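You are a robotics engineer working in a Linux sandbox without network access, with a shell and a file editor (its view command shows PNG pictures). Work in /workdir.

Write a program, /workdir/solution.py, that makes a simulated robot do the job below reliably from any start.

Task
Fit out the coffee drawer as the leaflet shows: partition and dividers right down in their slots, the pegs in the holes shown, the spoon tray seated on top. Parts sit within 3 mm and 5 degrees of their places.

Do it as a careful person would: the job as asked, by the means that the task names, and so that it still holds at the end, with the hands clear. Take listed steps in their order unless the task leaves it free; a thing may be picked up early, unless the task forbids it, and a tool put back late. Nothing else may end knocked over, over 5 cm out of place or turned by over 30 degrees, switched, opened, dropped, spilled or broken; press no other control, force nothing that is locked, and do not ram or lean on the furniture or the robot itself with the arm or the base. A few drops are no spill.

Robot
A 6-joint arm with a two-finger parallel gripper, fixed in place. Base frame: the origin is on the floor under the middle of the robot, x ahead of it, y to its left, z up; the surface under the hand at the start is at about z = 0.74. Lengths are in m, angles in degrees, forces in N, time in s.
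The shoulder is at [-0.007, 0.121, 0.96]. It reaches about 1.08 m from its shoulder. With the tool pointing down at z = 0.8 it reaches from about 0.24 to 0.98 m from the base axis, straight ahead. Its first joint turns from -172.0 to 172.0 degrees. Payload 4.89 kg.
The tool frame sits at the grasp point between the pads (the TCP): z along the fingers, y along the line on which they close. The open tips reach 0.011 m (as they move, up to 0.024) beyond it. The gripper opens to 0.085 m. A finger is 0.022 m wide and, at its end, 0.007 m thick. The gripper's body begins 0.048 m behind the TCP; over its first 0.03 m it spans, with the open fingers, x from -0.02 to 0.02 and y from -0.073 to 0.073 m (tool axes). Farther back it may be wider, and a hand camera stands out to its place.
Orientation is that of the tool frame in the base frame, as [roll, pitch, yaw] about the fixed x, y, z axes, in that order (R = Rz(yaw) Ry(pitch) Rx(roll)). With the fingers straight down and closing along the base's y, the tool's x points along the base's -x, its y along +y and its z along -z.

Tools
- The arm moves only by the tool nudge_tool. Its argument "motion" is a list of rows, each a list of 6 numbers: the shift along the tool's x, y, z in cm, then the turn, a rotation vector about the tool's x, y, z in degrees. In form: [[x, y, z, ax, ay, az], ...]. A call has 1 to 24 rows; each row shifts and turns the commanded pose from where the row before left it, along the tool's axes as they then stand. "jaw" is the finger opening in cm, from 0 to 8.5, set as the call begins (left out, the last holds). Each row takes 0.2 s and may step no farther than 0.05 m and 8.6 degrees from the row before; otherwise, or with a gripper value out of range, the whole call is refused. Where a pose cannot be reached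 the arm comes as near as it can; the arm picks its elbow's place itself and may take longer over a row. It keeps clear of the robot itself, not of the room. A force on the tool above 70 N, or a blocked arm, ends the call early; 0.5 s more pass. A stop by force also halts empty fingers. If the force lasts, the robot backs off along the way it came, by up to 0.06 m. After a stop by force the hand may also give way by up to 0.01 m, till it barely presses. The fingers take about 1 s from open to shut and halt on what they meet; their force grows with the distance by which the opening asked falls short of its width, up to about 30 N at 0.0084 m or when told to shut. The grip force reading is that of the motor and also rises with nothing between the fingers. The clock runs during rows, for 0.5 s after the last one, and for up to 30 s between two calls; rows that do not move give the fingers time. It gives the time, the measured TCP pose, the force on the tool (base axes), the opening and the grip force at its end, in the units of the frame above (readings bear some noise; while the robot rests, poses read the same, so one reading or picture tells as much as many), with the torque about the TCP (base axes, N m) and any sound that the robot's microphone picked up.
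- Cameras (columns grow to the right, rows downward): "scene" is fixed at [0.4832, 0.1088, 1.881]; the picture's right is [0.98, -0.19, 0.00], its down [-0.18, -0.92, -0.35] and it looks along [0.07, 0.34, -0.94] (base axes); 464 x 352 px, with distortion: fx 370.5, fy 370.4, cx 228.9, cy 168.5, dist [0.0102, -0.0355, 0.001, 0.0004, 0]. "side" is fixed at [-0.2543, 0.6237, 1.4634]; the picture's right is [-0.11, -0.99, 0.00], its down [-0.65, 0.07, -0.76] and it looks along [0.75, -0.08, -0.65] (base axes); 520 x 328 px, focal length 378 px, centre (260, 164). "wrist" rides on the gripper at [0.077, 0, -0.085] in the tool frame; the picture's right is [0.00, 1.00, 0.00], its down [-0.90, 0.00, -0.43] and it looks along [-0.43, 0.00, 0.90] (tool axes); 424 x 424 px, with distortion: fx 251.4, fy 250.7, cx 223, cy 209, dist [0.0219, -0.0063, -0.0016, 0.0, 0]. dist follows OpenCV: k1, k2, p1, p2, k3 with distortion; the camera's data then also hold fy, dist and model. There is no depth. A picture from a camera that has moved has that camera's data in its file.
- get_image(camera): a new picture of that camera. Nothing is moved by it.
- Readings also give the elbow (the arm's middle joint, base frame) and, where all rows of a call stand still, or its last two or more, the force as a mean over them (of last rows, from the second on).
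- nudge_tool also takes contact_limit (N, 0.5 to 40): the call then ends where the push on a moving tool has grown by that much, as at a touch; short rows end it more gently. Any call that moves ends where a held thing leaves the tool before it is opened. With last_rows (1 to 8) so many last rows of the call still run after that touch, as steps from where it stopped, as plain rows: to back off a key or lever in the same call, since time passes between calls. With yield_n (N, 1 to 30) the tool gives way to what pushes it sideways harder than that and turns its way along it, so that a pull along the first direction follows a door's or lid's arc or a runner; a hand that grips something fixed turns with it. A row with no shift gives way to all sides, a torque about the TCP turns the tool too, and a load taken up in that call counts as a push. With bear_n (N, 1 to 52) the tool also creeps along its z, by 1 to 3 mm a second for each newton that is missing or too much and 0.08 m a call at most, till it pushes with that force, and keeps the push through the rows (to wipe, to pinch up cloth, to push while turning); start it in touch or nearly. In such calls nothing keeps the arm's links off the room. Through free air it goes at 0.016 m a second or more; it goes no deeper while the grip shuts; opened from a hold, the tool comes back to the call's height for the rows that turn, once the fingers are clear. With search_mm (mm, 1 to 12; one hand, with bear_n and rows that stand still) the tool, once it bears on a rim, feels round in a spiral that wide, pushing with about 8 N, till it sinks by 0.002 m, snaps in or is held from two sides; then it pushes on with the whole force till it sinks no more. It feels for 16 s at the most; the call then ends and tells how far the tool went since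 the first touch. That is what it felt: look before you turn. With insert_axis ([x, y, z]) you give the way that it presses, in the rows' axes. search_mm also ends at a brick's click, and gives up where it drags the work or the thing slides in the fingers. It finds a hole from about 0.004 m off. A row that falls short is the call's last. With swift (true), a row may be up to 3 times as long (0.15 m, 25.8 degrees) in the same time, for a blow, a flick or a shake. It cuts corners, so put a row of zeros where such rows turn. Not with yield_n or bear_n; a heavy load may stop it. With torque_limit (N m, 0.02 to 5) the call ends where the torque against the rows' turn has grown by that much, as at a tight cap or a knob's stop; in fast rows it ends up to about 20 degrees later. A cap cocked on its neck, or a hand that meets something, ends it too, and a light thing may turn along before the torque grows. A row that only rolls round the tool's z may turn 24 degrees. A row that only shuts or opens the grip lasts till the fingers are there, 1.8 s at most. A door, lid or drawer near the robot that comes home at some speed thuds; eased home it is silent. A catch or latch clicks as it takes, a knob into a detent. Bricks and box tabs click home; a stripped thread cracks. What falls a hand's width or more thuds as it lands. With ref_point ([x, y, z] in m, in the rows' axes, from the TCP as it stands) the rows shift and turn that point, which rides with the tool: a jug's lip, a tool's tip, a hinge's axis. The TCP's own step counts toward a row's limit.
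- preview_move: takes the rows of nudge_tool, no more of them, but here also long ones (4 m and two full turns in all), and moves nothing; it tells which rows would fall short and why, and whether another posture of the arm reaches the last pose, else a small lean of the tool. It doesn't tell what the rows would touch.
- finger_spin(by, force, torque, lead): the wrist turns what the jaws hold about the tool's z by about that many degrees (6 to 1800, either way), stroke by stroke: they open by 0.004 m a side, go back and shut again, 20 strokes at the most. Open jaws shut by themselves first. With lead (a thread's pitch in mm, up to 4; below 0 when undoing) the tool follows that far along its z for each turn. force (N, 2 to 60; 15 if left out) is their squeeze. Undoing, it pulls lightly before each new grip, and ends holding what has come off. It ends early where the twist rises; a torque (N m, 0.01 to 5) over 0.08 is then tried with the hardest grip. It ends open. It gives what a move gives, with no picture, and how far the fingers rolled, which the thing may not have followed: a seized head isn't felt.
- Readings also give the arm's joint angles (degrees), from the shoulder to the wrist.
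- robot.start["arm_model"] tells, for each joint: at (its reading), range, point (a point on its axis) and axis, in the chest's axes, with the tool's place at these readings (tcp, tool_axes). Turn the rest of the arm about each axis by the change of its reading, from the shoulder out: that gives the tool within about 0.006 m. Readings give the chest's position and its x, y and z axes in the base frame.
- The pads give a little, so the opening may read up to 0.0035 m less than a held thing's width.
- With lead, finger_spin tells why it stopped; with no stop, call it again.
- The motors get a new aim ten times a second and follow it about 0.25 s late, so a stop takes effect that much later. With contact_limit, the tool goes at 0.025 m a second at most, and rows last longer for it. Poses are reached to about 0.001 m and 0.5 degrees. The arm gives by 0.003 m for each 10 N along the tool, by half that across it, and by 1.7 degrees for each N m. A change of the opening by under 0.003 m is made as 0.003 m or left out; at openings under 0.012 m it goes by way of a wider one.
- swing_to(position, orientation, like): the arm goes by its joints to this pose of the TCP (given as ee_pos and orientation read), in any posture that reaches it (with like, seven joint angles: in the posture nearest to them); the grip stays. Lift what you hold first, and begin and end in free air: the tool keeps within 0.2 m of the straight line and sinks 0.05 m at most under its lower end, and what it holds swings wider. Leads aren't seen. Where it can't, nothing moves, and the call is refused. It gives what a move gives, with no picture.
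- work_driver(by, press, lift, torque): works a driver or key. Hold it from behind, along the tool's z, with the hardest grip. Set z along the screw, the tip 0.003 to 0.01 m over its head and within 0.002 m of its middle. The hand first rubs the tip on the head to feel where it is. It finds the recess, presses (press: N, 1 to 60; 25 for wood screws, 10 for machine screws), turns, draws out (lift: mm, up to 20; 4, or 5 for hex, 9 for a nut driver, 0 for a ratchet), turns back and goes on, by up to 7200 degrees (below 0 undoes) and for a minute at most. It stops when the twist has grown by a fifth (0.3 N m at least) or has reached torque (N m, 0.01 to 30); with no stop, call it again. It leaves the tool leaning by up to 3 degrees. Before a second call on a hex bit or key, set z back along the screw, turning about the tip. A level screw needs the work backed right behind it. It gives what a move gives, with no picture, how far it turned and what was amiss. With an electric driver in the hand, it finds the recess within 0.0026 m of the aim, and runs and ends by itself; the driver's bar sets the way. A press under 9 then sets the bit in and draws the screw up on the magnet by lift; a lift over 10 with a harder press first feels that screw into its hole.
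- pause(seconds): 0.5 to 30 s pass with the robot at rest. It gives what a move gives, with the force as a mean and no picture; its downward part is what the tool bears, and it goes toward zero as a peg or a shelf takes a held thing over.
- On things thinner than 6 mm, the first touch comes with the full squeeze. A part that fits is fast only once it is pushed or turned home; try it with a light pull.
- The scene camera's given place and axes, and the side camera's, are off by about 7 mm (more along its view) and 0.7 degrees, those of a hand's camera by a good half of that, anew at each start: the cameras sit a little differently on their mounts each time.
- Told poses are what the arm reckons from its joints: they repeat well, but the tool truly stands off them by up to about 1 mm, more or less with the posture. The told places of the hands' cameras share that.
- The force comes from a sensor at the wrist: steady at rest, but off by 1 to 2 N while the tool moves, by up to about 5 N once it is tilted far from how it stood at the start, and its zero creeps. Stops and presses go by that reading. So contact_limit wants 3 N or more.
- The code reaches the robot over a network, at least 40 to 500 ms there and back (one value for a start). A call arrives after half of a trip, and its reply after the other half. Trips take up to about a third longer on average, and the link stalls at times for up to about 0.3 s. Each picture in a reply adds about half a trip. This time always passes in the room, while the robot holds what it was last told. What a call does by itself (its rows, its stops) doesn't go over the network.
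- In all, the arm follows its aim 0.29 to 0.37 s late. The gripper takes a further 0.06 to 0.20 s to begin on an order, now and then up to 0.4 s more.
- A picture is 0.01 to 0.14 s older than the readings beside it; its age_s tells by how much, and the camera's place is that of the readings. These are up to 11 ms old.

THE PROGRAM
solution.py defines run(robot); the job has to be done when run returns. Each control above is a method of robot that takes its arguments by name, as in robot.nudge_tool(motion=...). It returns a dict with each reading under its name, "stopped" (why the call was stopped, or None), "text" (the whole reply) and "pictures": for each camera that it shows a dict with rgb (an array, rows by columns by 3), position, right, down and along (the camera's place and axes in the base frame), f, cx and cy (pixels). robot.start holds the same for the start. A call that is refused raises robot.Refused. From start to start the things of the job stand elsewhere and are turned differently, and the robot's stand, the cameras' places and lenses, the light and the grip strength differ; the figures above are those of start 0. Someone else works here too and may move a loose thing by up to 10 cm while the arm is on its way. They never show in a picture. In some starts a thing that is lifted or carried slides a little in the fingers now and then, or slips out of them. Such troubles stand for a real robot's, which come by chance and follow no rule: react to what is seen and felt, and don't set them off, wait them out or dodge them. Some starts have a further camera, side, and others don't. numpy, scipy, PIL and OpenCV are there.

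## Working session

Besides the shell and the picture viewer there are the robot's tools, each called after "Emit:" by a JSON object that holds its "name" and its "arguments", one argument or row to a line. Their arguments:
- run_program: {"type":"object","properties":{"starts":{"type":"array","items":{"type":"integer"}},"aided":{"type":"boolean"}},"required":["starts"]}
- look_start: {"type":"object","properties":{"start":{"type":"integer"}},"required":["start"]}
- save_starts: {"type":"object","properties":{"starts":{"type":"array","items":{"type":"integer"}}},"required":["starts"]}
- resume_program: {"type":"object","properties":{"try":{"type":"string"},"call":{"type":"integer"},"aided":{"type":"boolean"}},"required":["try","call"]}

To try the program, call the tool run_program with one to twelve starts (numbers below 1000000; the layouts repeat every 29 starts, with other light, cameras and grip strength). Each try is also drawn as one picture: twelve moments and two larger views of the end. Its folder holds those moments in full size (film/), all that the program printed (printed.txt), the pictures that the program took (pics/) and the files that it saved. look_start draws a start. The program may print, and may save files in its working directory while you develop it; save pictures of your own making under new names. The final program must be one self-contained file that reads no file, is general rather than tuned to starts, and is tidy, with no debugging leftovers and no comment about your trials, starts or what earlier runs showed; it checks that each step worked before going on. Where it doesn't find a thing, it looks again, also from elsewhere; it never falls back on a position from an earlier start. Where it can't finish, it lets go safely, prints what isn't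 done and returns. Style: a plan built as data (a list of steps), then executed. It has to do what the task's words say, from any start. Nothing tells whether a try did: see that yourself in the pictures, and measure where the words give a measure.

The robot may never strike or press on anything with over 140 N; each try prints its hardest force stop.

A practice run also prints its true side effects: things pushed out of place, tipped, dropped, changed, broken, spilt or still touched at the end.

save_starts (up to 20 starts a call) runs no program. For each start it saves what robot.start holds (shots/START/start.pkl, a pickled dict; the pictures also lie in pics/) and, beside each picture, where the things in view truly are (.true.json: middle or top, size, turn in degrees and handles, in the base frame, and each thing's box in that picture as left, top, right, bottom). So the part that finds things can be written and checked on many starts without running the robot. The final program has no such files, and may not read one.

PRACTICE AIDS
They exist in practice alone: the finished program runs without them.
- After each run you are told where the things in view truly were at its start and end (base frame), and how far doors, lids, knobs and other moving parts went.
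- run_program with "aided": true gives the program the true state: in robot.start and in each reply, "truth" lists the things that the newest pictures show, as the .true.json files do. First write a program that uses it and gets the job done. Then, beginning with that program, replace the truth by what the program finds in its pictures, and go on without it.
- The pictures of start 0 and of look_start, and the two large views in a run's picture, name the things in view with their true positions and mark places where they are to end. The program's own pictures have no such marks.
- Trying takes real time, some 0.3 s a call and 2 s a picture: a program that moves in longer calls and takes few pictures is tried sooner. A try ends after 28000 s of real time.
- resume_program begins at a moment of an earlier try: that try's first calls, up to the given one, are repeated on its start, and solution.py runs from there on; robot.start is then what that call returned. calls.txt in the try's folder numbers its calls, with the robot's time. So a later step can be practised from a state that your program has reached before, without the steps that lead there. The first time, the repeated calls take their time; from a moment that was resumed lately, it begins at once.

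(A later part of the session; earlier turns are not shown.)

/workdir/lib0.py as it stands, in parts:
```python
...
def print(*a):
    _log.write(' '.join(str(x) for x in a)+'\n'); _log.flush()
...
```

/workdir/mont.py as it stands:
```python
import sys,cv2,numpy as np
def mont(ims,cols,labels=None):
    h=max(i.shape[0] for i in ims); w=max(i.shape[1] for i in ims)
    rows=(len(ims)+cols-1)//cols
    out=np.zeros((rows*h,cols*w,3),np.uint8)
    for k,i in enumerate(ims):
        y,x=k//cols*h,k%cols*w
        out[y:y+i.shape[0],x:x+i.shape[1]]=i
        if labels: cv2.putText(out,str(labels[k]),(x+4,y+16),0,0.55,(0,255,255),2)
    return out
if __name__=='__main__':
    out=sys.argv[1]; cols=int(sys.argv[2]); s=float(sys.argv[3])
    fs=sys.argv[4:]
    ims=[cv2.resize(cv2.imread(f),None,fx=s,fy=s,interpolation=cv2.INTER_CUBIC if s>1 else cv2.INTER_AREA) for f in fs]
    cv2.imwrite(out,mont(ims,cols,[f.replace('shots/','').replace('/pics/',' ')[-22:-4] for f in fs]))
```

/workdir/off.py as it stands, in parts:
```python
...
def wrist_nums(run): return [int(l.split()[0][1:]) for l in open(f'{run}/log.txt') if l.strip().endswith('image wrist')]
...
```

```bash
cd /workdir && cat src/30_view.py src/40_find.py
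```

```text
# ------------------------------------------------------------------------------------ pictures

def soft(value, threshold, width):
    return np.clip((value - threshold) / width, -1, 1)


def table_tint(rgb):
    """The colour cast of a picture, read off its grey parts."""
    pixels = np.log(cv2.blur(rgb, (5, 5))[::4, ::4].reshape(-1, 3) + 4.0)
    tints, tint = pixels - pixels[:, 1:2], np.zeros(3)
    for width in (0.2, 0.1):
        grey = (abs(tints - tint).max(1) < width) & (pixels[:, 1] > 4.0) & (pixels[:, 1] < 5.3)
        if grey.sum() > 100:
            tint = np.median(tints[grey], 0)
    return np.exp(tint)


class View:
    """One picture with its camera.  'told' is the camera's pose as given, 'pose' as corrected."""

    def __init__(self, picture, tint=None, correction=np.eye(4)):
        rgb = np.asarray(picture["rgb"], np.float32)
        self.tint = table_tint(rgb) if tint is None else tint
        self.rgb = (rgb / self.tint).astype(np.float32)
        self.focal = np.array([picture["f"], picture.get("fy", picture["f"])], float)
        self.centre = np.array([picture["cx"], picture["cy"]], float) - 0.5
        self.dist = np.array(picture.get("dist", np.zeros(5)), float)
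        self.told = shift(*picture["position"])
        axes = np.array([picture["right"], picture["down"], picture["along"]], float).T
        self.told[:3, :3] = Rotation.from_matrix(axes).as_matrix()
        self.pose = self.told @ correction
        self.free = np.ones(rgb.shape[:2], np.float32)
        self.tool = None

    @property
    def eye(self):
        return self.pose[:3, 3]

    def project(self, points, pose=None):
        local = moved(inv(self.pose if pose is None else pose), points)
        depth = np.maximum(local[..., 2], 1e-3)
        x, y = np.clip(local[..., 0] / depth, -30, 30), np.clip(local[..., 1] / depth, -30, 30)
        k1, k2, p1, p2, k3 = self.dist
        r2 = np.minimum(x * x + y * y, 1.6)
        gain = 1 + r2 * (k1 + r2 * (k2 + r2 * k3))
        bent = np.stack([x * gain + 2 * p1 * x * y + p2 * (r2 + 2 * x * x),
                         y * gain + 2 * p2 * x * y + p1 * (r2 + 2 * y * y)], -1)
        return bent * self.focal + self.centre

    @property
    def pixels(self):
        return np.indices(self.free.shape, float)[::-1].transpose(1, 2, 0)

    def rays(self, pixels):
        ideal = cv2.undistortPoints(((pixels - self.centre) / self.focal).reshape(-1, 1, 2), np.eye(3), self.dist)
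        return (np.insert(ideal, 2, 1, -1) @ self.pose[:3, :3].T).reshape(*pixels.shape[:-1], 3)

    def on_plane(self, pixels, z):
        rays = self.rays(pixels)
        return self.eye + rays * ((z - self.eye[2]) / np.minimum(rays[:, 2:], -1e-3))

    def cover(self, points, grow=0):
        """Mask of the pixels that the convex body with these corners covers."""
        mask = np.zeros(self.free.shape, np.uint8)
        hull = cv2.convexHull(np.round(self.project(points) * 16).astype(np.int32))
        cv2.fillConvexPoly(mask, hull, 1, shift=4)
        return cv2.dilate(mask, np.ones((2 * grow + 1, 2 * grow + 1), np.uint8)) > 0

    def read(self, image, pixels, order=1):
        return map_coordinates(image, [pixels[..., 1], pixels[..., 0]], order=order, cval=0.0)

    def sees(self, points, boxes=()):
        seen = self.read(self.free, self.project(points)) > 0.99
        for box in boxes:
            seen &= box.entry(self.eye, points) > 0.99
        return seen

    @cached_property
    def levels(self):
        """Channels that are linear in the light, for placing edges."""
        r, g, b = np.moveaxis(self.rgb, 2, 0)
        return {"red": r - 1.55 * g + 0.55 * b, "light": (r + g) / 2, "dark": -(r + g) / 2, "blue": b,
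                "pale": (r + g) / 2 - 0.3 * b, "brown": r - 0.7 * b}

    @cached_property
    def marks(self):
        """Maps that read 1 where a thing of some colour shows and -1 where it does not."""
        r, g, b = np.moveaxis(np.log(cv2.GaussianBlur(self.rgb, (0, 0), 0.7) + 4), 2, 0)
        red = soft((r - g) - 0.55 * (g - b), 0.22, 0.08)
        warm = soft(0.6 * (r - g) + (g - b), 0.19, 0.08)
        light = (r + g) / 2
        grey_level = np.median(light[(warm < 0) & (self.free > 0)]) if (warm < 0).any() else light.mean()
        return {"red": red, "warm": warm, "wood": np.minimum(warm, -red),
                "white": np.minimum(soft(b, grey_level + 0.15, 0.1), soft(r - b, 0.3, -0.05)),
                "pale": np.minimum(soft(b - cv2.GaussianBlur(b, (0, 0), 6), 0.0, 0.4), 2 * warm + 1) - (red > 0),
                "ridge": soft(light - cv2.GaussianBlur(light, (0, 0), 5), 0.0, 0.3)}


Patch = namedtuple("Patch", "mark points weight")
Outline = namedtuple("Outline", "level corners")


def score_map(views, patches, frame, xs, ys, yaws, cell, boxes=(), marks=None):
    """How well a pattern fits at each yaw, y and x of a level frame, from -1 to 1."""
    pad = int(max(norm(patch.points[:, :2], axis=1).max() for patch in patches) / cell) + 2
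    width, height = int((xs[1] - xs[0]) / cell) + 1, int((ys[1] - ys[0]) / cell) + 1
    x, y = np.meshgrid(xs[0] + np.arange(-pad, width + pad) * cell,
                       ys[0] + np.arange(-pad, height + pad) * cell)
    scores, maps = np.zeros((len(yaws), height, width), np.float32), {}
    for patch in patches:
        for z in np.unique(patch.points[:, 2]):
            if (patch.mark, z) not in maps:
                ground = moved(frame, np.stack([x, y, np.full_like(x, z)], -1))
                seen = np.array([view.sees(ground, boxes) for view in views])
                values = np.array([view.read((marks[view] if marks else view.marks)[patch.mark],
                                             view.project(ground)) for view in views])
                maps[patch.mark, z] = ((values * seen).sum(0) / np.maximum(seen.sum(0), 1)).astype(np.float32)
            layer = maps[patch.mark, z] * np.float32(patch.weight / len(patch.points))
            for score, yaw in zip(scores, yaws):
                spots = moved(turn(z=yaw), patch.points[patch.points[:, 2] == z])[:, :2]
                for i, j in np.round(spots / cell).astype(int) + pad:
                    score += layer[j:j + height, i:i + width]
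    return scores / sum(abs(patch.weight) for patch in patches)


def search(views, patches, frame, xs, ys, yaws, cell=0.003, **options):
    """The level pose within the given ranges of a frame at which a pattern fits best, and its score."""
    scores = score_map(views, patches, frame, xs, ys, yaws, cell, **options)
    k, j, i = np.unravel_index(scores.argmax(), scores.shape)
    return frame @ level_pose(xs[0] + i * cell, ys[0] + j * cell, 0, yaws[k]), float(scores[k, j, i])


Edges = namedtuple("Edges", "points pixels normals tried")


def find_edges(view, pose, outlines, reach, boxes=(), avoid=None):
    """Follows the outlines of convex bodies and finds where, across them, their level falls."""
    found, tried = [], 0
    across = np.arange(-reach - 1, reach + 1.01, 0.5)
    for outline in outlines:
        pixels = view.project(moved(pose, outline.corners))
        hull = cv2.convexHull(pixels.astype(np.float32), returnPoints=False).ravel()
        lengths = norm(pixels[np.roll(hull, -1)] - pixels[hull], axis=1)
        ends = np.cumsum(lengths)
        along = np.arange(0.7, ends[-1], max(1.5, ends[-1] / 2500))
        side = np.searchsorted(ends, along)
        share = (1 - (ends[side] - along) / lengths[side])[:, None]
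        first, second = outline.corners[hull[side]], outline.corners[np.roll(hull, -1)[side]]
        points = first + share * (second - first)
        start = view.project(moved(pose, points))
        tangents = view.project(moved(pose, points + 0.01 * (second - first))) - start
        normals = tangents[:, ::-1] * (1, -1) / (norm(tangents, axis=1, keepdims=True) + 1e-12)
        lines = start[:, None] + across[None, :, None] * normals[:, None]
        usable = view.sees(moved(pose, points), boxes) & (view.read(view.free, lines).min(1) > 0.99)
        if avoid is not None:
            usable &= view.read(avoid.astype(np.float32), start + 1.5 * normals) < 0.1
        points, start, normals, lines = points[usable], start[usable], normals[usable], lines[usable]
        tried += len(points)
        if not len(points):
            continue
        sideways = normals[:, None, ::-1] * (1, -1)
        profile = sum(view.read(view.levels[outline.level], lines + k * sideways) for k in (-0.7, 0, 0.7)) / 3
        fall = profile[:, :-2] - profile[:, 2:]
        offsets = across[1:-1]
        peak = 1 + (fall * np.exp(-0.5 * (offsets / (reach + 0.5)) ** 2))[:, 1:-1].argmax(1)
        before, top, after = (fall[np.arange(len(peak)), peak + k] for k in (-1, 0, 1))
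        lift = np.clip(0.5 * (after - before) / np.maximum(2 * top - before - after, 1e-3), -1, 1)
        clear = (top > 4) & (top > 0.9 * np.maximum(before, after))
        edge = start + (offsets[peak] + 0.5 * lift)[:, None] * normals
        found.append((points[clear], edge[clear], normals[clear]))
    if not found:
        return Edges(np.zeros((0, 3)), np.zeros((0, 2)), np.zeros((0, 2)), 0)
    return Edges(*map(np.concatenate, zip(*found)), tried)


def edge_errors(view, pose, edges, camera=None):
    return ((view.project(moved(pose, edges.points), camera) - edges.pixels) * edges.normals).sum(1)


class Fit(namedtuple("Fit", "pose count tried")):
    """A fitted pose, with how many of the points tried along the outline were found in their place."""

    @property
    def support(self):
        return self.count / max(self.tried, 1)

    @property
    def merit(self):
        return 2 * self.count - self.tried


def fit_pose(views, pose, outlines, freedom, reaches=(6, 3, 2, 2), boxes=(), avoid=None, carried=False):
    """Lays outlines onto the pictures' edges.

    freedom tells how far the pose may be off along and about its own axes.  With carried, the pose
    is one in the tool's frame.
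    """
    freedom = np.array(freedom, float)
    loose = freedom > 0
    frames = [view.tool if carried else np.eye(4) for view in views]

    def posed(values):
        change = np.zeros(6)
        change[loose] = values * freedom[loose]
        return nudged(pose, change)

    def errors(values):
        trial = posed(values)
        return np.concatenate([edge_errors(view, frame @ trial, found)
                               for view, frame, found in zip(views, frames, edges)])

    values = np.zeros(loose.sum())
    for reach in reaches:
        edges = [find_edges(view, frame @ posed(values), outlines, reach, boxes, avoid and avoid[view])
                 for view, frame in zip(views, frames)]
        tried = sum(found.tried for found in edges)
        if sum(len(found.points) for found in edges) < 10:
            return Fit(pose, 0, tried)
        scale = reach / 4

        def cost(trial):
            error = errors(trial)
            return np.r_[np.sign(error) * scale * np.sqrt(np.log1p((error / scale) ** 2)), trial]

        values = least_squares(cost, values, diff_step=1e-4, max_nfev=15, x_scale=1.0).x
    return Fit(posed(values), int((abs(errors(values)) < 1.0).sum()), tried)


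# ------------------------------------------------------------------------------ finding things

HOLE_OUTLINES = [Outline("dark", ring(HOLE_RADIUS, 0, 12) + hole) for hole in HOLES]


def dark_spots(view):
    """Where small round dark spots on wood show, taken to lie at the height of the hole board."""
    middle = view.on_plane(view.centre[None], BOARD_Z)[0]
    radius = HOLE_RADIUS * view.focal[0] / norm(middle - view.eye)
    light = cv2.GaussianBlur(np.log(view.levels["light"] + 4), (0, 0), radius / 2)
    reach = int(round(2.7 * radius))
    circle = cv2.circle(np.zeros((2 * reach + 1,) * 2, np.uint8), (reach, reach), reach, 1)
    peaks = (light == cv2.erode(light, np.ones_like(circle))) & (cv2.erode(light, circle) - light > 0.1)
    peaks &= (cv2.blur(view.marks["wood"], circle.shape) > 0.2) & (view.free > 0)
    pixels = np.argwhere(peaks)[:, ::-1].astype(float)
    return view.on_plane(pixels, BOARD_Z) if len(pixels) else np.zeros((0, 3))


def find_drawer(view, base, least):
    """The drawer's frame from at least so many of its holes, or None.  With few it may be a row off."""
    spots = dark_spots(view)[:, :2]
    steps = spots[None] - spots[:, None]
    best = (0, None)
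    for i, j in np.argwhere(abs(norm(steps, axis=2) - HOLE_PITCH) < 0.005):
        pose = level_pose(*spots[i], 0, np.degrees(np.arctan2(steps[i, j, 1], steps[i, j, 0])))
        if (spots[i] - base[:2]) @ pose[:2, 1] < 0:
            continue
        for radius in (1.6, 3.0, 6.0):
            local = (spots - pose[:2, 3]) @ pose[:2, :2] / HOLE_PITCH
            cells = np.round(local)
            on_grid = (norm(local - cells, axis=1) < 0.22) & (norm(cells, axis=1) < radius)
            if on_grid.sum() < 4:
                break
            pose = level_match(cells[on_grid] * HOLE_PITCH, spots[on_grid])
        else:
            for corner in product(range(-3, 1), range(-5, 1)):
                inside = on_grid & ((cells >= corner) & (cells < np.add(corner, (4, 6)))).all(1)
                count = len(set(map(tuple, cells[inside])))
                if count > best[0]:
                    model = (cells[inside] - corner - (1.5, 2.5)) * HOLE_PITCH
                    best = (count, level_match(model, spots[inside]))
    return best[1] if best[0] >= least else None


def level_match(model, seen):
    """The level pose that lays the plane points of model best onto those seen."""
    a, b = (points @ (1, 1j) for points in (model, seen))
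    spin = np.angle(np.vdot(a - a.mean(), b - b.mean()))
    origin = b.mean() - a.mean() * np.exp(1j * spin)
    return level_pose(origin.real, origin.imag, 0, np.degrees(spin))


def hole_spots(view, drawer):
    """The dark spots that lie near holes, each as two crossed edges."""
    spots = dark_spots(view)
    gaps = norm(spots[:, None] - moved(drawer, HOLES), axis=2)
    near = gaps.min(1) < HOLE_PITCH / 3
    return Edges(HOLES[gaps.argmin(1)[near]].repeat(2, 0), view.project(spots[near]).repeat(2, 0),
                 np.tile(np.eye(2), (near.sum(), 1)), 0)


def calibrate(views, start):
    """How the hand camera truly sits, the drawer's frame and the misfit left, from several views of the holes."""
    freedom = np.array([0.004] * 3 + [0.4] * 3 + [0.02, 0.02, 0.002, 1e-6, 1e-6, 3])

    def posed(values):
        return nudged(np.eye(4), (values * freedom)[:6]), nudged(start, (values * freedom)[6:])

    def errors(values):
        mount, drawer = posed(values)
        return np.concatenate([edge_errors(view, drawer, found, view.told @ mount)
                               for view, found in zip(views, edges)])

    values, edges = np.zeros(12), [hole_spots(view, start) for view in views]
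    for reach in (3, 2, 2):
        values = least_squares(lambda trial: np.r_[errors(trial), trial], values, loss="soft_l1",
                               f_scale=0.4, diff_step=1e-4).x
        mount, drawer = posed(values)
        for view in views:
            view.pose = view.told @ mount
        edges = [find_edges(view, drawer, HOLE_OUTLINES, reach, placed(WALL_BOXES, drawer)) for view in views]
    return mount, drawer, np.median(abs(errors(values)))


def rack_place(slot):
    return shift(y=(slot - 2.5) * RACK_PITCH, z=RACK_Z + RACK_ORDER[slot].half[2])


def plate_patches(slot):
    """A plate's top edge as it stands in its slot of the rack."""
    kind, (_, y, z) = RACK_ORDER[slot], rack_place(slot)[:3, 3]
    length, top = kind.half[0], round(z + kind.half[2], 4)
    line = np.linspace(-length + 0.003, length - 0.003, 14)
    return [Patch("red" if kind is PARTITION else "ridge", lattice(line, y, top), 1.0),
            Patch("warm", lattice((-length + 0.004, length - 0.004), y, top), 0.2),
            Patch("warm", lattice((-length - 0.006, length + 0.006), y, top), -0.2)]


def rack_patches(slots):
    """The rack as seen from above with plates in these slots."""
    along, across = np.linspace(-0.07, 0.07, 6), np.linspace(-0.095, 0.095, 8)
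    around = np.vstack([lattice((-0.13, 0.13), across, 0.752), lattice(along, (-0.135, 0.135), 0.752)])
    return [Patch("warm", lattice(along, across, 0.752), 1.0), Patch("warm", around, -1.0),
            *(patch for slot in slots for patch in plate_patches(slot))]


def find_racked(views, rack, slot):
    """The plate that stands in this slot of the rack, or None."""
    spot, _ = search(views, plate_patches(slot), rack, (-0.04, 0.04), (-0.01, 0.01), np.arange(-4, 5), 0.002)
    plate = Part(RACK_ORDER[slot], spot @ rack_place(slot))
    fit = refine(views, plate, [], [], (0.003, 0.003, 0, 0, 0, 1.5), (3, 2, 2))
    note("racked", slot, pp(inv(rack @ rack_place(slot)) @ fit.pose), _, fit.support, fit.count)
    return Part(plate.kind, fit.pose) if fit.support > 0.6 else None


def top_outlines(kind):
    """The pieces of a plate's top edge."""
    length, thickness, height = kind.half
    gaps = [notch + side for notch in kind.notches for side in (-0.0035, 0.0035) if kind.notched_side > 0]
    cuts = [-length, *gaps, length]
    return [Outline(kind.colour, lattice(piece, (-thickness, thickness), height))
            for piece in zip(cuts[::2], cuts[1::2])]


def find_leaflet(views, drawer):
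    """The frame under the middle of the leaflet's lower edge, from its white rim, or None."""
    side, height = SHEET_SIZE[0] / 2, SHEET_SIZE[1]
    rows, columns = np.linspace(0.02, 0.22, 5), np.linspace(0.02 - side, side - 0.02, 9)

    def border(inset):
        points = np.vstack([lattice(columns, inset, 0), lattice((inset - side, side - inset), rows, 0)])
        return moved(SHEET, points).round(4)

    frame, score = search(views, [Patch("white", border(0.005), 1.0), Patch("white", border(-0.006), -1.0)],
                          drawer, (-0.22, 0.02), (0.08, 0.28), np.arange(-16, 21, 2), 0.004)
    outline = Outline("blue", moved(SHEET, lattice((-side, side), (0, height), 0)))
    fit = fit_pose(views, frame, [outline], (0.005, 0.005, 0, 0, 0, 2), (5, 3, 2))
    note("leaflet", pp(inv(drawer) @ fit.pose), score, fit.support)
    return fit.pose if score > 0.4 and fit.support > 0.45 else None


def slab_patches(mark, half, z):
    """A flat thing of one colour with other colours round it."""
    length, width = half[:2]
    along, across = np.linspace(-length + 0.004, length - 0.004, 12), np.linspace(-width + 0.004, width - 0.004, 3)
    around = np.vstack([lattice(along, (-width - 0.008, width + 0.008), z),
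                        *[lattice((-length - 0.008, length + 0.008), across, z)] * 2])
    return [Patch(mark, lattice(along, across, z), 1.0), Patch(mark, around, -0.4)]


def silhouette(kind):
    """The outlines by which a part is placed in a picture."""
    if kind in RACK_ORDER:
        return top_outlines(kind)
    return [Outline(kind.colour, PEG_OUTLINE if kind is PEG else kind.box.corners)]


def find_block(views, frame, area, boxes):
    """The block that pegs may stand in, or None."""
    marks = {view: {"wood": np.maximum(view.marks["wood"], np.minimum(view.marks["red"], 0))} for view in views}
    pose, score = search(views, slab_patches("wood", BLOCK.half, 0.76), frame, *area, np.arange(0, 180, 3),
                         boxes=boxes, marks=marks)
    pose[2, 3] = TABLE_Z + BLOCK.half[2]
    return Part(BLOCK, refine(views, Part(BLOCK, pose), [], boxes, reaches=(4, 2, 2)).pose) if score > 0.55 else None


def red_cover(view, parts, grow):
    masks = [view.cover(moved(part.pose, part.outline), grow) for part in parts if part.kind.colour == "red"]
    return np.any(masks + [view.free < 0], axis=0)


def red_marks(view, known):
    """The view's red, with what the known parts cover set to neither red nor not."""
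    red = view.marks["red"].copy()
    red[red_cover(view, known, 2) & (red > 0)] = 0
    return {"red": red}


def refine(views, part, others, boxes, freedom=(0.005, 0.005, 0, 0, 0, 5), reaches=(8, 4, 2, 2)):
    """Fits a part to the pictures; freedom is meant along and about level axes."""
    if part.kind is PEG and part.pose[2, 2] > 0.99:
        freedom = (*freedom[:5], 0)
    level = shift(*part.pose[:3, 3])
    outlines = [Outline(each.level, moved(inv(level) @ part.pose, each.corners)) for each in silhouette(part.kind)]
    avoid = {view: red_cover(view, others, 1) for view in views} if part.kind.colour == "red" else None
    fit = fit_pose(views, level, outlines, freedom, reaches, boxes, avoid)
    return fit._replace(pose=fit.pose @ inv(level) @ part.pose)


def find_tray(views, frame, area, known, boxes):
    marks = {view: red_marks(view, known) for view in views}
    pose, score = search(views, slab_patches("red", TRAY.half, 0.76), frame, *area, np.arange(0, 180, 3),
                         boxes=boxes, marks=marks)
    pose[2, 3] = TRAY_ON_FEET[2, 3]
    fit = refine(views, Part(TRAY, pose), known, boxes)
    return Part(TRAY, fit.pose) if score > 0.6 and fit.support > 0.5 else None


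def peg_patches(pose):
    body = np.vstack([ring(0.008, z, 4) for z in np.linspace(-0.025, 0.025, 5)])
    return [Patch("red", moved(pose, body).round(4), 1.0)]


def peg_score(views, marks, pose, boxes):
    """The share of a peg's silhouette that shows as red which nothing else explains, less what is not red."""
    points = moved(pose, np.vstack([ring(radius, z, 6) for z in np.linspace(-0.027, 0.027, 7) for radius in (0.005, 0.0095)]))
    seen = np.array([view.sees(points, boxes) for view in views])
    values = np.array([view.read(marks[view]["red"], view.project(points)) for view in views])
    values = np.where(values < 0, 3 * values, values)
    return (values * seen).sum() / max(seen.sum(), 1.5 * len(points))


def pin_side(views, pose, boxes):
    """Turns a lying peg's pose so that its pin is where the pictures show something pale."""
    def paleness(trial):
        points = moved(trial, ring(0.002, -PEG_BODY / 2 - 0.006, 4))
        values = [view.read(view.levels["pale"], view.project(points))[view.sees(points, boxes)] for view in views]
        return np.mean(np.concatenate(values + [[0]]))

    return max((pose, pose @ turn(x=180)), key=paleness)


def find_pegs(views, frame, area, known, boxes, count):
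    """Up to count pegs, standing or lying, besides the known parts."""
    blocks = [part.kind.box.at(part.pose) for part in known if part.kind is BLOCK]
    stances = ((PEG_ON_PIN, [0]), (PEG_LYING, np.arange(0, 180, 10)))
    pegs = []
    while len(pegs) < count:
        marks = {view: red_marks(view, known + pegs) for view in views}
        trials = []
        for stance, yaws in stances:
            spot, _ = search(views, peg_patches(stance), frame, *area, yaws, boxes=boxes, marks=marks)
            pose = level_pose(*spot[:2, 3], 0, yaw_of(spot)) @ stance
            if len(yaws) == 1 and any(block.distance(pose[:3, 3] * (1, 1, 0) + TABLE_Z * UP) < 0.001 for block in blocks):
                pose[2, 3] = PEG_IN_BLOCK[2, 3]
            fit = refine(views, Part(PEG, pose), known + pegs, boxes)
            trials.append((peg_score(views, marks, fit.pose, boxes), fit))
        score, fit = max(trials, key=lambda trial: trial[0])
        if score < 0.35:
            break
        pegs.append(Part(PEG, fit.pose if fit.pose[2, 2] > 0.5 else pin_side(views, fit.pose, boxes)))
    return pegs
```

```bash
cd /workdir && cat build.py devhead.py dev.py x_drop.py x2.py lint.py ed.py sm.py lg.py t8.py t10.py e4.py
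```

```text
import glob,sys
src=''.join(open(f).read() for f in sorted(glob.glob('/workdir/src/[0-9]*.py')))
open('/workdir/core.py','w').write(src)
if len(sys.argv)>1 and sys.argv[1]!='final': src+=''.join(open('/workdir/'+f).read() for f in sys.argv[1:])
if len(sys.argv)>1: open('/workdir/solution.py','w').write(src)


# ---------------- development only
import pickle as _pickle, time as _time, builtins as _b, traceback as _tb
_log = open('log.txt', 'a')
def log(*a):
    _log.write(' '.join(str(np.round(x, 4).tolist()) if isinstance(x, (np.ndarray, float, np.floating)) else str(x) for x in a) + '\n'); _log.flush()
def pp(T):
    return f"{(T[:3,3]*1000).round(1).tolist()} {turn_of(T).round(2).tolist()}"
class Rec:
    def __init__(s, r):
        s._r = r; s.start = r.start; s.Refused = r.Refused; s.n = 0; s.truth = r.start.get('truth'); s.gap = r.start['finger_gap']
        _pickle.dump(dict(r.start), open('start.pkl', 'wb'))
    def __getattr__(s, name):
        f = getattr(s._r, name)
        def call(**kw):
            r = f(**kw); s.n += 1
            if name == 'get_image':
                s.truth = r.get('truth')
                p = dict(list(r['pictures'].values())[0]); p['rgb'] = cv2.imencode('.png', p['rgb'])[1]; p['truth'] = s.truth; p['gap'] = s.gap
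                _pickle.dump(p, open(f'v{s.n:03d}.pkl', 'wb'))
                log(f'#{s.n} image', kw['camera'])
            else:
                s.gap = r.get('finger_gap', s.gap)
                k = {a: b for a, b in kw.items() if a != 'motion'}
                log(f"#{s.n} {name[:5]} rows={len(kw.get('motion', []))} {k or ''} t={r.get('clock')} p={r.get('ee_pos')} o={r.get('orientation')} F={r.get('wrist_force')} M={r.get('moment')} gap={r.get('finger_gap')} g={r.get('grip_force')} J={r.get('joint angles')}",
                    ('STOP ' + str(r['stopped'])) if r.get('stopped') else '', {a: b for a, b in r.items() if a not in ('clock','ee_pos','orientation','wrist_force','moment','finger_gap','grip_force','joint angles','stopped','text','pictures','truth','elbow','chest position','chest axes')} or '')
            return r
        return call
note = log

_run = run
def run(robot):
    try:
        _run(Rec(robot))
    except Exception:
        log(_tb.format_exc()); print(_tb.format_exc())


# practice drops: the fingers are opened on purpose at a random moment of a carry
import random as _random
_follow = Arm.follow
_drop = {"rows": None}
def _dropping(self, poses, **options):
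    n = _drop["rows"]
    if n is None or options.get("contact_limit") or "jaw" in options or "bear_n" in options:
        return _follow(self, poses, **options)
    if len(poses) <= n:
        _drop["rows"] -= len(poses)
        return _follow(self, poses, **options)
    _drop["rows"] = None
    poses = list(poses)
    if n: _follow(self, poses[:n])
    gap = self.gap
    _follow(self, (poses[n:] + poses[-1:] * 3)[:3], jaw=min(8.5, round(gap * 100 + 1.2, 2)))
    self.set_gap(0)
    self.reading["stopped"] = "practice drop: the held thing left the tool"
    log("DROP")
    return False
Arm.follow = _dropping
_lift = Hand.lift_clear
def _lifted(self):
    _lift(self)
    if _drop.get("armed"):
        _drop["armed"] = False
        _drop["rows"] = _random.randint(2, 30)
Hand.lift_clear = _lifted
_carry = Job.carry_out
def _armed(self, step):
    _drop["armed"] = _random.random() < 0.45
    _drop["rows"] = None
    log("STEP", step.label)
    try:
        _carry(self, step)
    except GiveUp as g:
        log("GIVEUP", g)
        cell = self.cell
        _pickle.dump(dict(parts=[(p.kind.name, p.pose, p.astray) for p in cell.parts], fixtures={n: [(b.pose, b.half) for b in bs] for n, bs in cell.fixtures.items()},
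                          drawer=self.bench.drawer, rack=self.bench.rack, k=PLAN.index(step) if False else [s.label for s in PLAN].index(step.label), tint=cell.tint, corr=cell.correction), open("giveup.pkl", "wb"))
        raise
Job.carry_out = _armed
_run = run
def run(robot):
    try:
        _random.seed(str(robot.start["ee_pos"]) + str(robot.start["pictures"]["scene"]["position"]))
        _run(Rec(robot))
    except Exception:
        log(_tb.format_exc()); print(_tb.format_exc())
import ast,sys,builtins,symtable
src=open(sys.argv[1] if len(sys.argv)>1 else 'solution.py').read()
top=symtable.symtable(src,'s','exec'); defined={s.get_name() for s in top.get_symbols() if s.is_assigned() or s.is_imported() or s.is_namespace()}
used=set()
def walk(t):
    for s in t.get_symbols():
        if s.is_referenced() and (s.is_global() or t is top):
            used.add(s.get_name())
            if s.get_name() not in defined and not hasattr(builtins,s.get_name()): print('undefined',s.get_name(),'in',t.get_name())
    for c in t.get_children(): walk(c)
walk(top)
tree=ast.parse(src); attrs={n.attr for n in ast.walk(tree) if isinstance(n,ast.Attribute) and isinstance(n.ctx,ast.Load)}
meths={f.name for c in ast.walk(tree) if isinstance(c,ast.ClassDef) for f in c.body if isinstance(f,ast.FunctionDef)}
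stores={n.attr for n in ast.walk(tree) if isinstance(n,ast.Attribute) and isinstance(n.ctx,ast.Store)}
own={n.attr for n in ast.walk(tree) if isinstance(n,ast.Attribute) and ((isinstance(n.value,ast.Name) and n.value.id in('self','cell','arm','hand','bench','job')) or (isinstance(n.value,ast.Attribute) and n.value.attr in('cell','arm','hand','bench','fitter')))}
fields={t.target.id for c in ast.walk(tree) if isinstance(c,ast.ClassDef) for t in c.body if isinstance(t,ast.AnnAssign)}
print('unknown attrs',sorted(own-meths-stores-fields-{'half','count','tried'}))
print('unused',sorted(defined-used-{'run'}),sorted(m for m in (meths|stores)-attrs if not m.startswith('__')))
def sub(f,a,b,cnt=1):
    f='/workdir/src/'+f; s=open(f).read(); assert a in s,(f,a); open(f,'w').write(s.replace(a,b,cnt))
def cut(f,a,b,new):
    f='/workdir/src/'+f; s=open(f).read(); i=s.index(a); j=s.index(b,i) if b else len(s); open(f,'w').write(s[:i]+new+s[j:])
import sys,re,glob
# one-screen summary of runs
for run in sys.argv[1:]:
    L=open(run+'/log.txt').read().split('\n'); n=0; out=[]
    for l in L:
        if l.startswith('#'):
            n=int(l.split()[0][1:])
            if 'STOP' in l and 'as was asked' not in l: out.append(f'#{n} '+l[l.index('STOP'):][:60])
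            continue
        s=l.replace(', ',',')
        if l.startswith(('TROUBLE','LOST','SLID','PUT','NOT','Stopped','restage','make','Trace','caught','FOUND','ASTRAY','SEARCH','RELOC','HUNT','STAGE','DRAG')) or 'Error' in l:
            out.append(f'#{n} '+s[:95]+(' '+prev if l.startswith(('SLID','NOT')) else ''))
        if l.startswith(('inhand','verify')): prev=s
        if l.startswith('take'): kind=l.split('[')[0][5:]
        if l.startswith('  stage') and 'False' in l: out.append(f'#{n} {kind}'+s[7:60])
        if l.startswith('lowered') and float(l.split()[-1])>2.5: out.append(f'#{n} {kind}{s[8:-3]}')
        if l.startswith('level'):
            z=float(re.findall(r'-?[\d.]+',l)[2])
            if abs(z)>2: out.append(f'#{n} {kind}level z {z}')
    print('==',run,n,'calls;',open(run+'/printed.txt').read().strip().replace('\n',' | ')[-200:])
    for o in out[:int(__import__('os').environ.get('N',25))]: print('  ',o)
import sys,re
for l in open(sys.argv[1]+'/log.txt'):
    l=l.rstrip()
    if l.startswith('#'):
        if len(sys.argv)>2 and sys.argv[2]=='-': 
            if 'STOP' in l: print(l.split()[0],l[l.index('STOP'):].split('{')[0])
            continue
        l=re.sub(r'\{"joints allow[^]]*\],? ?','{',l); l=re.sub(r' J=\[[^]]*\]','',l); l=l.replace(', ',',').replace('{}','')
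    print(l)
from off import *
import sys
# t8.py cols scale run:n run:n ...
cols=int(sys.argv[1]); s=float(sys.argv[2]); ims=[]
for a in sys.argv[3:]:
    run,ns=a.split(':')
    for n in ns.split(','):
        v=load('runs/'+run,int(n)); im=cv2.resize(cv2.resize(v.raw[...,::-1],(424,424)),None,fx=s,fy=s,interpolation=cv2.INTER_CUBIC)
        cv2.putText(im,n,(5,18),0,0.6,(0,255,255),2); ims.append(im)
while len(ims)%cols: ims.append(ims[0]*0)
cv2.imwrite('v/a.png',np.vstack([np.hstack(ims[i:i+cols]) for i in range(0,len(ims),cols)]))
from off import *
import sys,re
# t10.py run n1,n2.. : nearest hand spheres to the drawer at these calls
run='runs/'+sys.argv[1]; corr,dr=cal_of(run)
for n in sys.argv[2].split(','):
    l=[l for l in open(run+'/log.txt') if l.startswith(f'#{n} ')][0]
    p=fl(re.search(r'p=\[[^]]*\]',l)[0]); o=fl(re.search(r'o=\[[^]]*\]',l)[0]); g=fl(re.search(r'gap=[\d.]+',l)[0])[0]
    T=shift(*p); T[:3,:3]=Rotation.from_euler('xyz',o,degrees=True).as_matrix(); T=inv(dr)@T
    s=hand_spheres(round(g,3)); c=moved(T,s[:,:3]); D=np.array([b.distance(c)-s[:,3] for b in DRAWER_BOXES])
    b,k=np.unravel_index(D.argmin(),D.shape)
    print(n,'tips',[(moved(T,(0,sg*(g/2+0.004),tip_reach(g)))*1000).round().tolist() for sg in(-1,1)],'nearest box',b,round(D.min()*1000,1),(s[k]*1000).round(),(c[k]*1000).round())
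from e2 import *
import core
core.note=lambda *a:None
def mock(d):
    job=Job(type('R',(),{'start':start_of(d['run'])})); cell,bench=job.cell,job.bench
    cell.parts=[Part(KINDS[n],p) for n,p in d['parts'] if p[0,3]<4]
    cell.fixtures={n:[Box(*b) for b in bs] for n,bs in d['fixtures'].items()}
    cell.fixtures.update(rack=[RACK_BASE.at(d['rack'])],rails=placed(RACK_RAILS,d['rack']))
    bench.drawer,bench.rack=d['drawer'],d['rack']
    v=views(d,'close')[0]; v.free*=0; bench.sweep=lambda *a:[v]
    return job
def tiltof(t): return f"tilt {np.degrees(np.arccos(-t[2,2])):.0f}{'^' if t[2,0]>0.05 else 'v'}"
def chain(job,part,step,verbose=True):
    cell,bench=job.cell,job.bench; kind=part.kind; cell.parts.append(part); out=[]; t0=time.time()
    places = bench.drawer @ step.place @ kind.turns[:1 if kind in RACK_ORDER else None]
    for k in range(4):
        tr=plan_transfer(cell,part,places); name='home'
        if not tr:
            for name,rests in zip(('ready','lean','other'),job.stages(part,places)):
                tr=plan_transfer(cell,part,rests,all_grips)
                if tr: break
        if not tr: out.append('NONE'); break
        out.append(f"{name}[w{tr.grip.width*1000:.0f}+{(tr.grip.opening-tr.grip.width)*1000:.0f} c{tr.grip.cost:.1f} s{tr.score:.1f} {tiltof(part.pose@tr.turn@tr.grip.tool)}>{tiltof(tr.place@tr.grip.tool)}]")
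        if name=='home': break
        part.pose=tr.place
    cell.parts.remove(part)
    if verbose: print('  ',' '.join(out),f'{time.time()-t0:.1f}s',flush=True)
    return out
def found(i):
    d=ALL[i]; k=KINDS[d['kind']]; parts,boxes=world(d)
    if i in (2,3,4,5,13,14): parts.append(Part(PARTITION,d['drawer']@PLAN[0].place)); boxes+=parts[-1].boxes
    V=views(d,'close')
    if d['refs']:
        cl=[Clues(a,boxes).by_change(b,[Part(k,d['origin'])]) for a,b in zip(views(d,'after'),views(d,'refs'))]
        h=Hunt(k,cl,boxes); return h.run(h.seeds(d['drawer'],(-0.66,0.05),(-0.35,0.25)))[0]
    h=Hunt(k,[Clues(a,boxes).by_colour(k,parts) for a in V],boxes)
    pose,m=h.run(h.seeds(shift(*d['last'][:2]),(-0.14,0.14),(-0.14,0.14)))
    return refine(V,Part(k,pose),parts,boxes,(0.003,0.003,0.003,5,5,5),(4,3,2,2)).pose
if __name__=='__main__':
    P=pickle.load(open('found.pkl','rb')) if os.path.exists('found.pkl') else {}
    for i in map(int,sys.argv[1:]):
        if i not in P: P[i]=found(i); pickle.dump(P,open('found.pkl','wb'))
        d=ALL[i]; job=mock(d); k=KINDS[d['kind']]
        if i in (2,3,4,5,13,14): job.cell.parts.append(Part(PARTITION,d['drawer']@PLAN[0].place))
        print(i,k.name,end=''); chain(job,settled(k,P[i]),PLAN[d['k']])
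```

```bash
cd /workdir && cat off.py && python3 -c "
from off import *
print(wrist_nums('runs/025_start25'))
" ; python3 lg.py runs/025_start25 - | cut -c1-170 | sed -n 75,200p
```

```text
from core import *
import pickle,glob,time,os
from mont import mont
def pp(T): return f"{(T[:3,3]*1000).round(1).tolist()} {turn_of(T).round(2).tolist()}"
def start_of(run): return pickle.load(open(f'{run}/start.pkl','rb'))
def load(run,n,tint=None,corr=np.eye(4)):
    p=pickle.load(open(f'{run}/v{n:03d}.pkl','rb')); p['rgb']=cv2.imdecode(p['rgb'],1)
    v=View(p,tint,corr); v.truth=p['truth']; v.n=n; v.raw=p['rgb']; v.gap=p['gap']
    if p['rgb'].shape[0]==424:
        s=start_of(run); f=View(s['pictures']['wrist']); a=Arm(type('R',(),{'start':s}))
        v.tool=v.told@inv(f.told)@a.pose
        for box in hand_boxes(p['gap']): v.free[v.cover(box.at(v.tool).corners,2)]=0
    return v
def nums(run): return [int(f[-7:-4]) for f in sorted(glob.glob(f'{run}/v???.pkl'))]
def wrist_nums(run): return [int(l.split()[0][1:]) for l in open(f'{run}/log.txt') if l.strip().endswith('image wrist')]
def canvas(v,s=2): return cv2.resize(v.raw[...,::-1],None,fx=s,fy=s,interpolation=cv2.INTER_CUBIC)
def dots(im,px,col=(0,255,0),s=2,r=1):
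    for p in np.reshape(px,(-1,2)): cv2.circle(im,tuple(np.round(((p+.5)*s-.5)*16).astype(int).tolist()),r*16,col,-1,cv2.LINE_AA,4)
def wire(im,v,box,col=(0,255,0),s=2):
    c=box.corners
    for i in range(8):
        for b in (1,2,4):
            if not i&b:
                p=np.linspace(c[i],c[i|b],30); ok=moved(inv(v.pose),p)[:,2]>0.03
                if ok.sum()>1: cv2.polylines(im,[np.round(((v.project(p[ok])+.5)*s-.5)*16).astype(np.int32)],False,col,1,cv2.LINE_AA,4)
def fl(s): return [float(x) for x in __import__("re").findall(r"-?\d+\.?\d*",s)]
def cal_of(run):
    c=fl([l for l in open(run+"/log.txt") if l.startswith("cal")][0]); return shift(*np.array(c[1:4])/1000)@turn(*c[4:7]),level_pose(c[7]/1000,c[8]/1000,0,c[12])
import core as _c; _c.note=print; _c.pp=pp
def hull(im,v,pts,col=(0,255,0),s=2):
    h=cv2.convexHull(np.round(((v.project(pts)+.5)*s-.5)*16).astype(np.int32)); cv2.polylines(im,[h],True,col,1,cv2.LINE_AA,4)
[3, 5, 7, 9, 11, 13, 15, 17, 19, 21, 24, 26, 28, 30, 32, 35, 37, 39, 41, 43, 46, 58, 60, 62, 65, 67, 69, 71, 73, 75, 77, 79, 81, 84, 86, 88, 90, 101, 115, 117, 119, 123, 125, 127, 129, 131, 134, 142, 156, 158, 160, 164, 166, 168, 170, 172, 175, 183, 198, 200, 202, 206, 208, 210, 212, 214, 217, 227, 229, 231, 233, 235, 237, 239, 241, 243, 246, 248, 250, 252, 254, 262, 270, 278, 286, 294, 302, 313, 315, 317, 319, 321, 323, 325, 327, 329, 332, 334, 336, 339, 341, 353, 355, 357, 359, 361, 363, 365, 367, 369, 372, 374, 376, 378, 380]
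  stage 0.069 True 69.4 [-0.9, 2.0, -0.6] [-0.09, 0.13, 0.01]
  stage 0.069 True 69.0 [-0.3, 0.2, -0.5] [-0.0, 0.11, -0.01]
  stage 0.067 True 66.9 [-0.2, 0.0, -0.8] [0.02, 0.1, 0.03]
  stage 0.065 True 64.9 [-0.6, 0.2, -0.4] [0.03, 0.13, 0.01]
  stage 0.062 True 61.7 [-0.3, 0.3, -0.3] [0.05, 0.08, -0.0]
  stage 0.054 True 53.8 [-0.1, -0.1, -0.0] [-0.02, 0.05, -0.01]
  stage 0.03 True 30.3 [-0.7, -0.2, -0.7] [-0.06, 0.13, -0.01]
#194 STOP stopped in row 11: the force on the tool changed by as much as was asked; the commanded pose now lies on the row's line, as far along as the tool got 
lowered [0, 0] 0.9005
track [-0.3, 0.4, 0.0] [0.0, 0.0, 0.1] 1.0 240
verify left long divider [1.0, 1.0, -0.2] [0.01, 0.03, 0.08] 0.9751 821
STEP middle cross divider
take cross divider [-0.8, 0.0, 23.4] [0.0, 180.0, 0.0] 0.02 10.2874
seen cross divider [-0.1, 0.1, 0.0] [0.0, 0.0, -0.05] 1.0 361
DROP
TROUBLE middle cross divider practice drop: the held thing left the tool
LOST cross divider [-191.4, -125.8, 916.5] [-0.1, -0.1, 2.67]
rack [-479.0, -79.0, 0.0] [0.0, 0.0, 124.0] 0.6846
racked 3 [-22.9, 9.8, 0.0] [0.0, 0.0, -3.74] 0.2232 0.0885 72
racked 4 [-1.4, 0.7, 0.0] [0.0, 0.0, -0.79] 0.8829 0.6887 542
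racked 5 [-0.9, 0.6, 0.0] [0.0, 0.0, -0.78] 0.8937 0.933 752
HUNT cross divider [-207.8, -72.0, 816.3] [-89.99, 8.93, 7.62] 0.9166
FOUND cross divider [-207.8, -71.7, 816.3] [-92.35, 8.73, 7.76] 0.6395 [393.8, 456.4, 816.3] [-85.39, 37.73, -20.66]
restage
STAGE [40.0, -145.6, 827.7] [121.5, 11.7, 121.5]
take cross divider [45.9, 21.8, -0.0] [-29.58, -110.4, 110.4] 0.072 -0.826
#257 STOP stopped in row 11: the force on the tool changed by as much as was asked; the commanded pose now lies on the row's line, as far along as the tool got 
#258 STOP stopped in row 3: the force on the tool changed by as much as was asked; the commanded pose now lies on the row's line, as far along as the tool got 
TROUBLE middle cross divider the hand met something on its way to the cross divider
restage
STAGE [70.0, -145.6, 827.7] [-8.64, 89.7, -8.64]
take cross divider [-45.9, -21.8, 0.0] [29.58, 110.4, 110.4] 0.072 -1.267
#265 STOP stopped in row 11: the force on the tool changed by as much as was asked; the commanded pose now lies on the row's line, as far along as the tool got 
#266 STOP stopped in row 2: the force on the tool changed by as much as was asked; the commanded pose now lies on the row's line, as far along as the tool got 
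TROUBLE middle cross divider the hand met something on its way to the cross divider
restage
STAGE [70.0, -145.6, 827.7] [-8.64, -89.7, 8.64]
take cross divider [-42.5, -21.8, 0.0] [29.58, -110.4, -110.4] 0.072 -2.842
#273 STOP stopped in row 10: the force on the tool changed by as much as was asked; the commanded pose now lies on the row's line, as far along as the tool got 
#274 STOP stopped in row 3: the force on the tool changed by as much as was asked; the commanded pose now lies on the row's line, as far along as the tool got 
TROUBLE middle cross divider the hand met something on its way to the cross divider
restage
STAGE [-220.0, -145.6, 827.7] [121.5, 11.7, 121.5]
take cross divider [69.2, 20.0, -0.0] [-45.48, -97.52, 97.52] 0.072 -3.1225
#281 STOP stopped in row 10: the force on the tool changed by as much as was asked; the commanded pose now lies on the row's line, as far along as the tool got 
#282 STOP stopped in row 3: the force on the tool changed by as much as was asked; the commanded pose now lies on the row's line, as far along as the tool got 
TROUBLE middle cross divider the hand met something on its way to the cross divider
restage
STAGE [-220.0, -145.6, 827.7] [121.5, -11.7, -121.5]
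take cross divider [-69.2, -20.0, 0.0] [45.48, 97.52, 97.52] 0.072 -3.1575
#289 STOP stopped in row 11: the force on the tool changed by as much as was asked; the commanded pose now lies on the row's line, as far along as the tool got 
#290 STOP stopped in row 3: the force on the tool changed by as much as was asked; the commanded pose now lies on the row's line, as far along as the tool got 
TROUBLE middle cross divider the hand met something on its way to the cross divider
restage
STAGE [70.0, -145.6, 827.7] [121.5, -11.7, -121.5]
take cross divider [42.5, 21.8, -0.0] [-29.58, 110.4, -110.4] 0.072 -3.1917
#297 STOP stopped in row 9: the force on the tool changed by as much as was asked; the commanded pose now lies on the row's line, as far along as the tool got 
#298 STOP stopped in row 3: the force on the tool changed by as much as was asked; the commanded pose now lies on the row's line, as far along as the tool got 
TROUBLE middle cross divider the hand met something on its way to the cross divider
restage
STAGE [70.0, -145.6, 827.7] [121.5, 11.7, 121.5]
take cross divider [78.0, 23.1, -0.0] [-20.53, -116.4, 116.4] 0.072 -6.8325
#309 STOP stopped in row 16: the held thing left the tool; the commanded pose is now the measured one 
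TROUBLE middle cross divider stopped in row 16: the held thing left the tool; the commanded pose is now the measured one
LOST cross divider [-45.2, -157.4, 917.2] [90.92, 64.04, 138.75]
rack [-479.0, -82.0, 0.0] [0.0, 0.0, 122.0] 0.6806
racked 3 [-20.9, 4.5, 0.0] [0.0, 0.0, 3.5] 0.2369 0.0725 59
racked 4 [-0.6, -0.9, 0.0] [0.0, 0.0, 1.24] 0.8685 0.6713 531
racked 5 [-1.4, -1.0, 0.0] [0.0, 0.0, 1.21] 0.8949 0.9236 749
HUNT cross divider [-107.0, -197.4, 744.3] [10.37, 123.72, 120.2] 0.813
FOUND cross divider [-106.5, -198.1, 743.3] [10.2, 115.46, 128.27] 0.9024 [399.0, 294.4, 743.3] [40.7, 93.66, 104.22]
restage
STAGE [40.0, -145.6, 827.7] [-8.64, -89.7, 8.64]
take cross divider [84.3, -21.3, 0.0] [37.89, -104.09, -104.09] 0.072 -5.4793
#346 STOP stopped in row 1: the held thing left the tool; the commanded pose is now the measured one 
TROUBLE middle cross divider the fingers missed the cross divider
rack [-479.0, -79.0, 0.0] [0.0, 0.0, 124.0] 0.6831
racked 3 [-22.5, 9.9, 0.0] [0.0, 0.0, -3.96] 0.2257 0.0881 72
racked 4 [-1.4, 0.8, 0.0] [0.0, 0.0, -0.73] 0.8845 0.6734 532
racked 5 [-0.9, 0.6, 0.0] [0.0, 0.0, -0.77] 0.8912 0.9295 752
HUNT cross divider [-105.5, -182.1, 743.7] [3.16, 125.49, 125.06] 0.8082
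FOUND cross divider [-105.8, -182.2, 743.1] [3.56, 122.04, 129.4] 0.8495 [409.0, 306.7, 743.1] [36.85, 100.65, 106.87]
restage
GIVEUP no grip reaches the cross divider
Stopped: no grip reaches the cross divider
```

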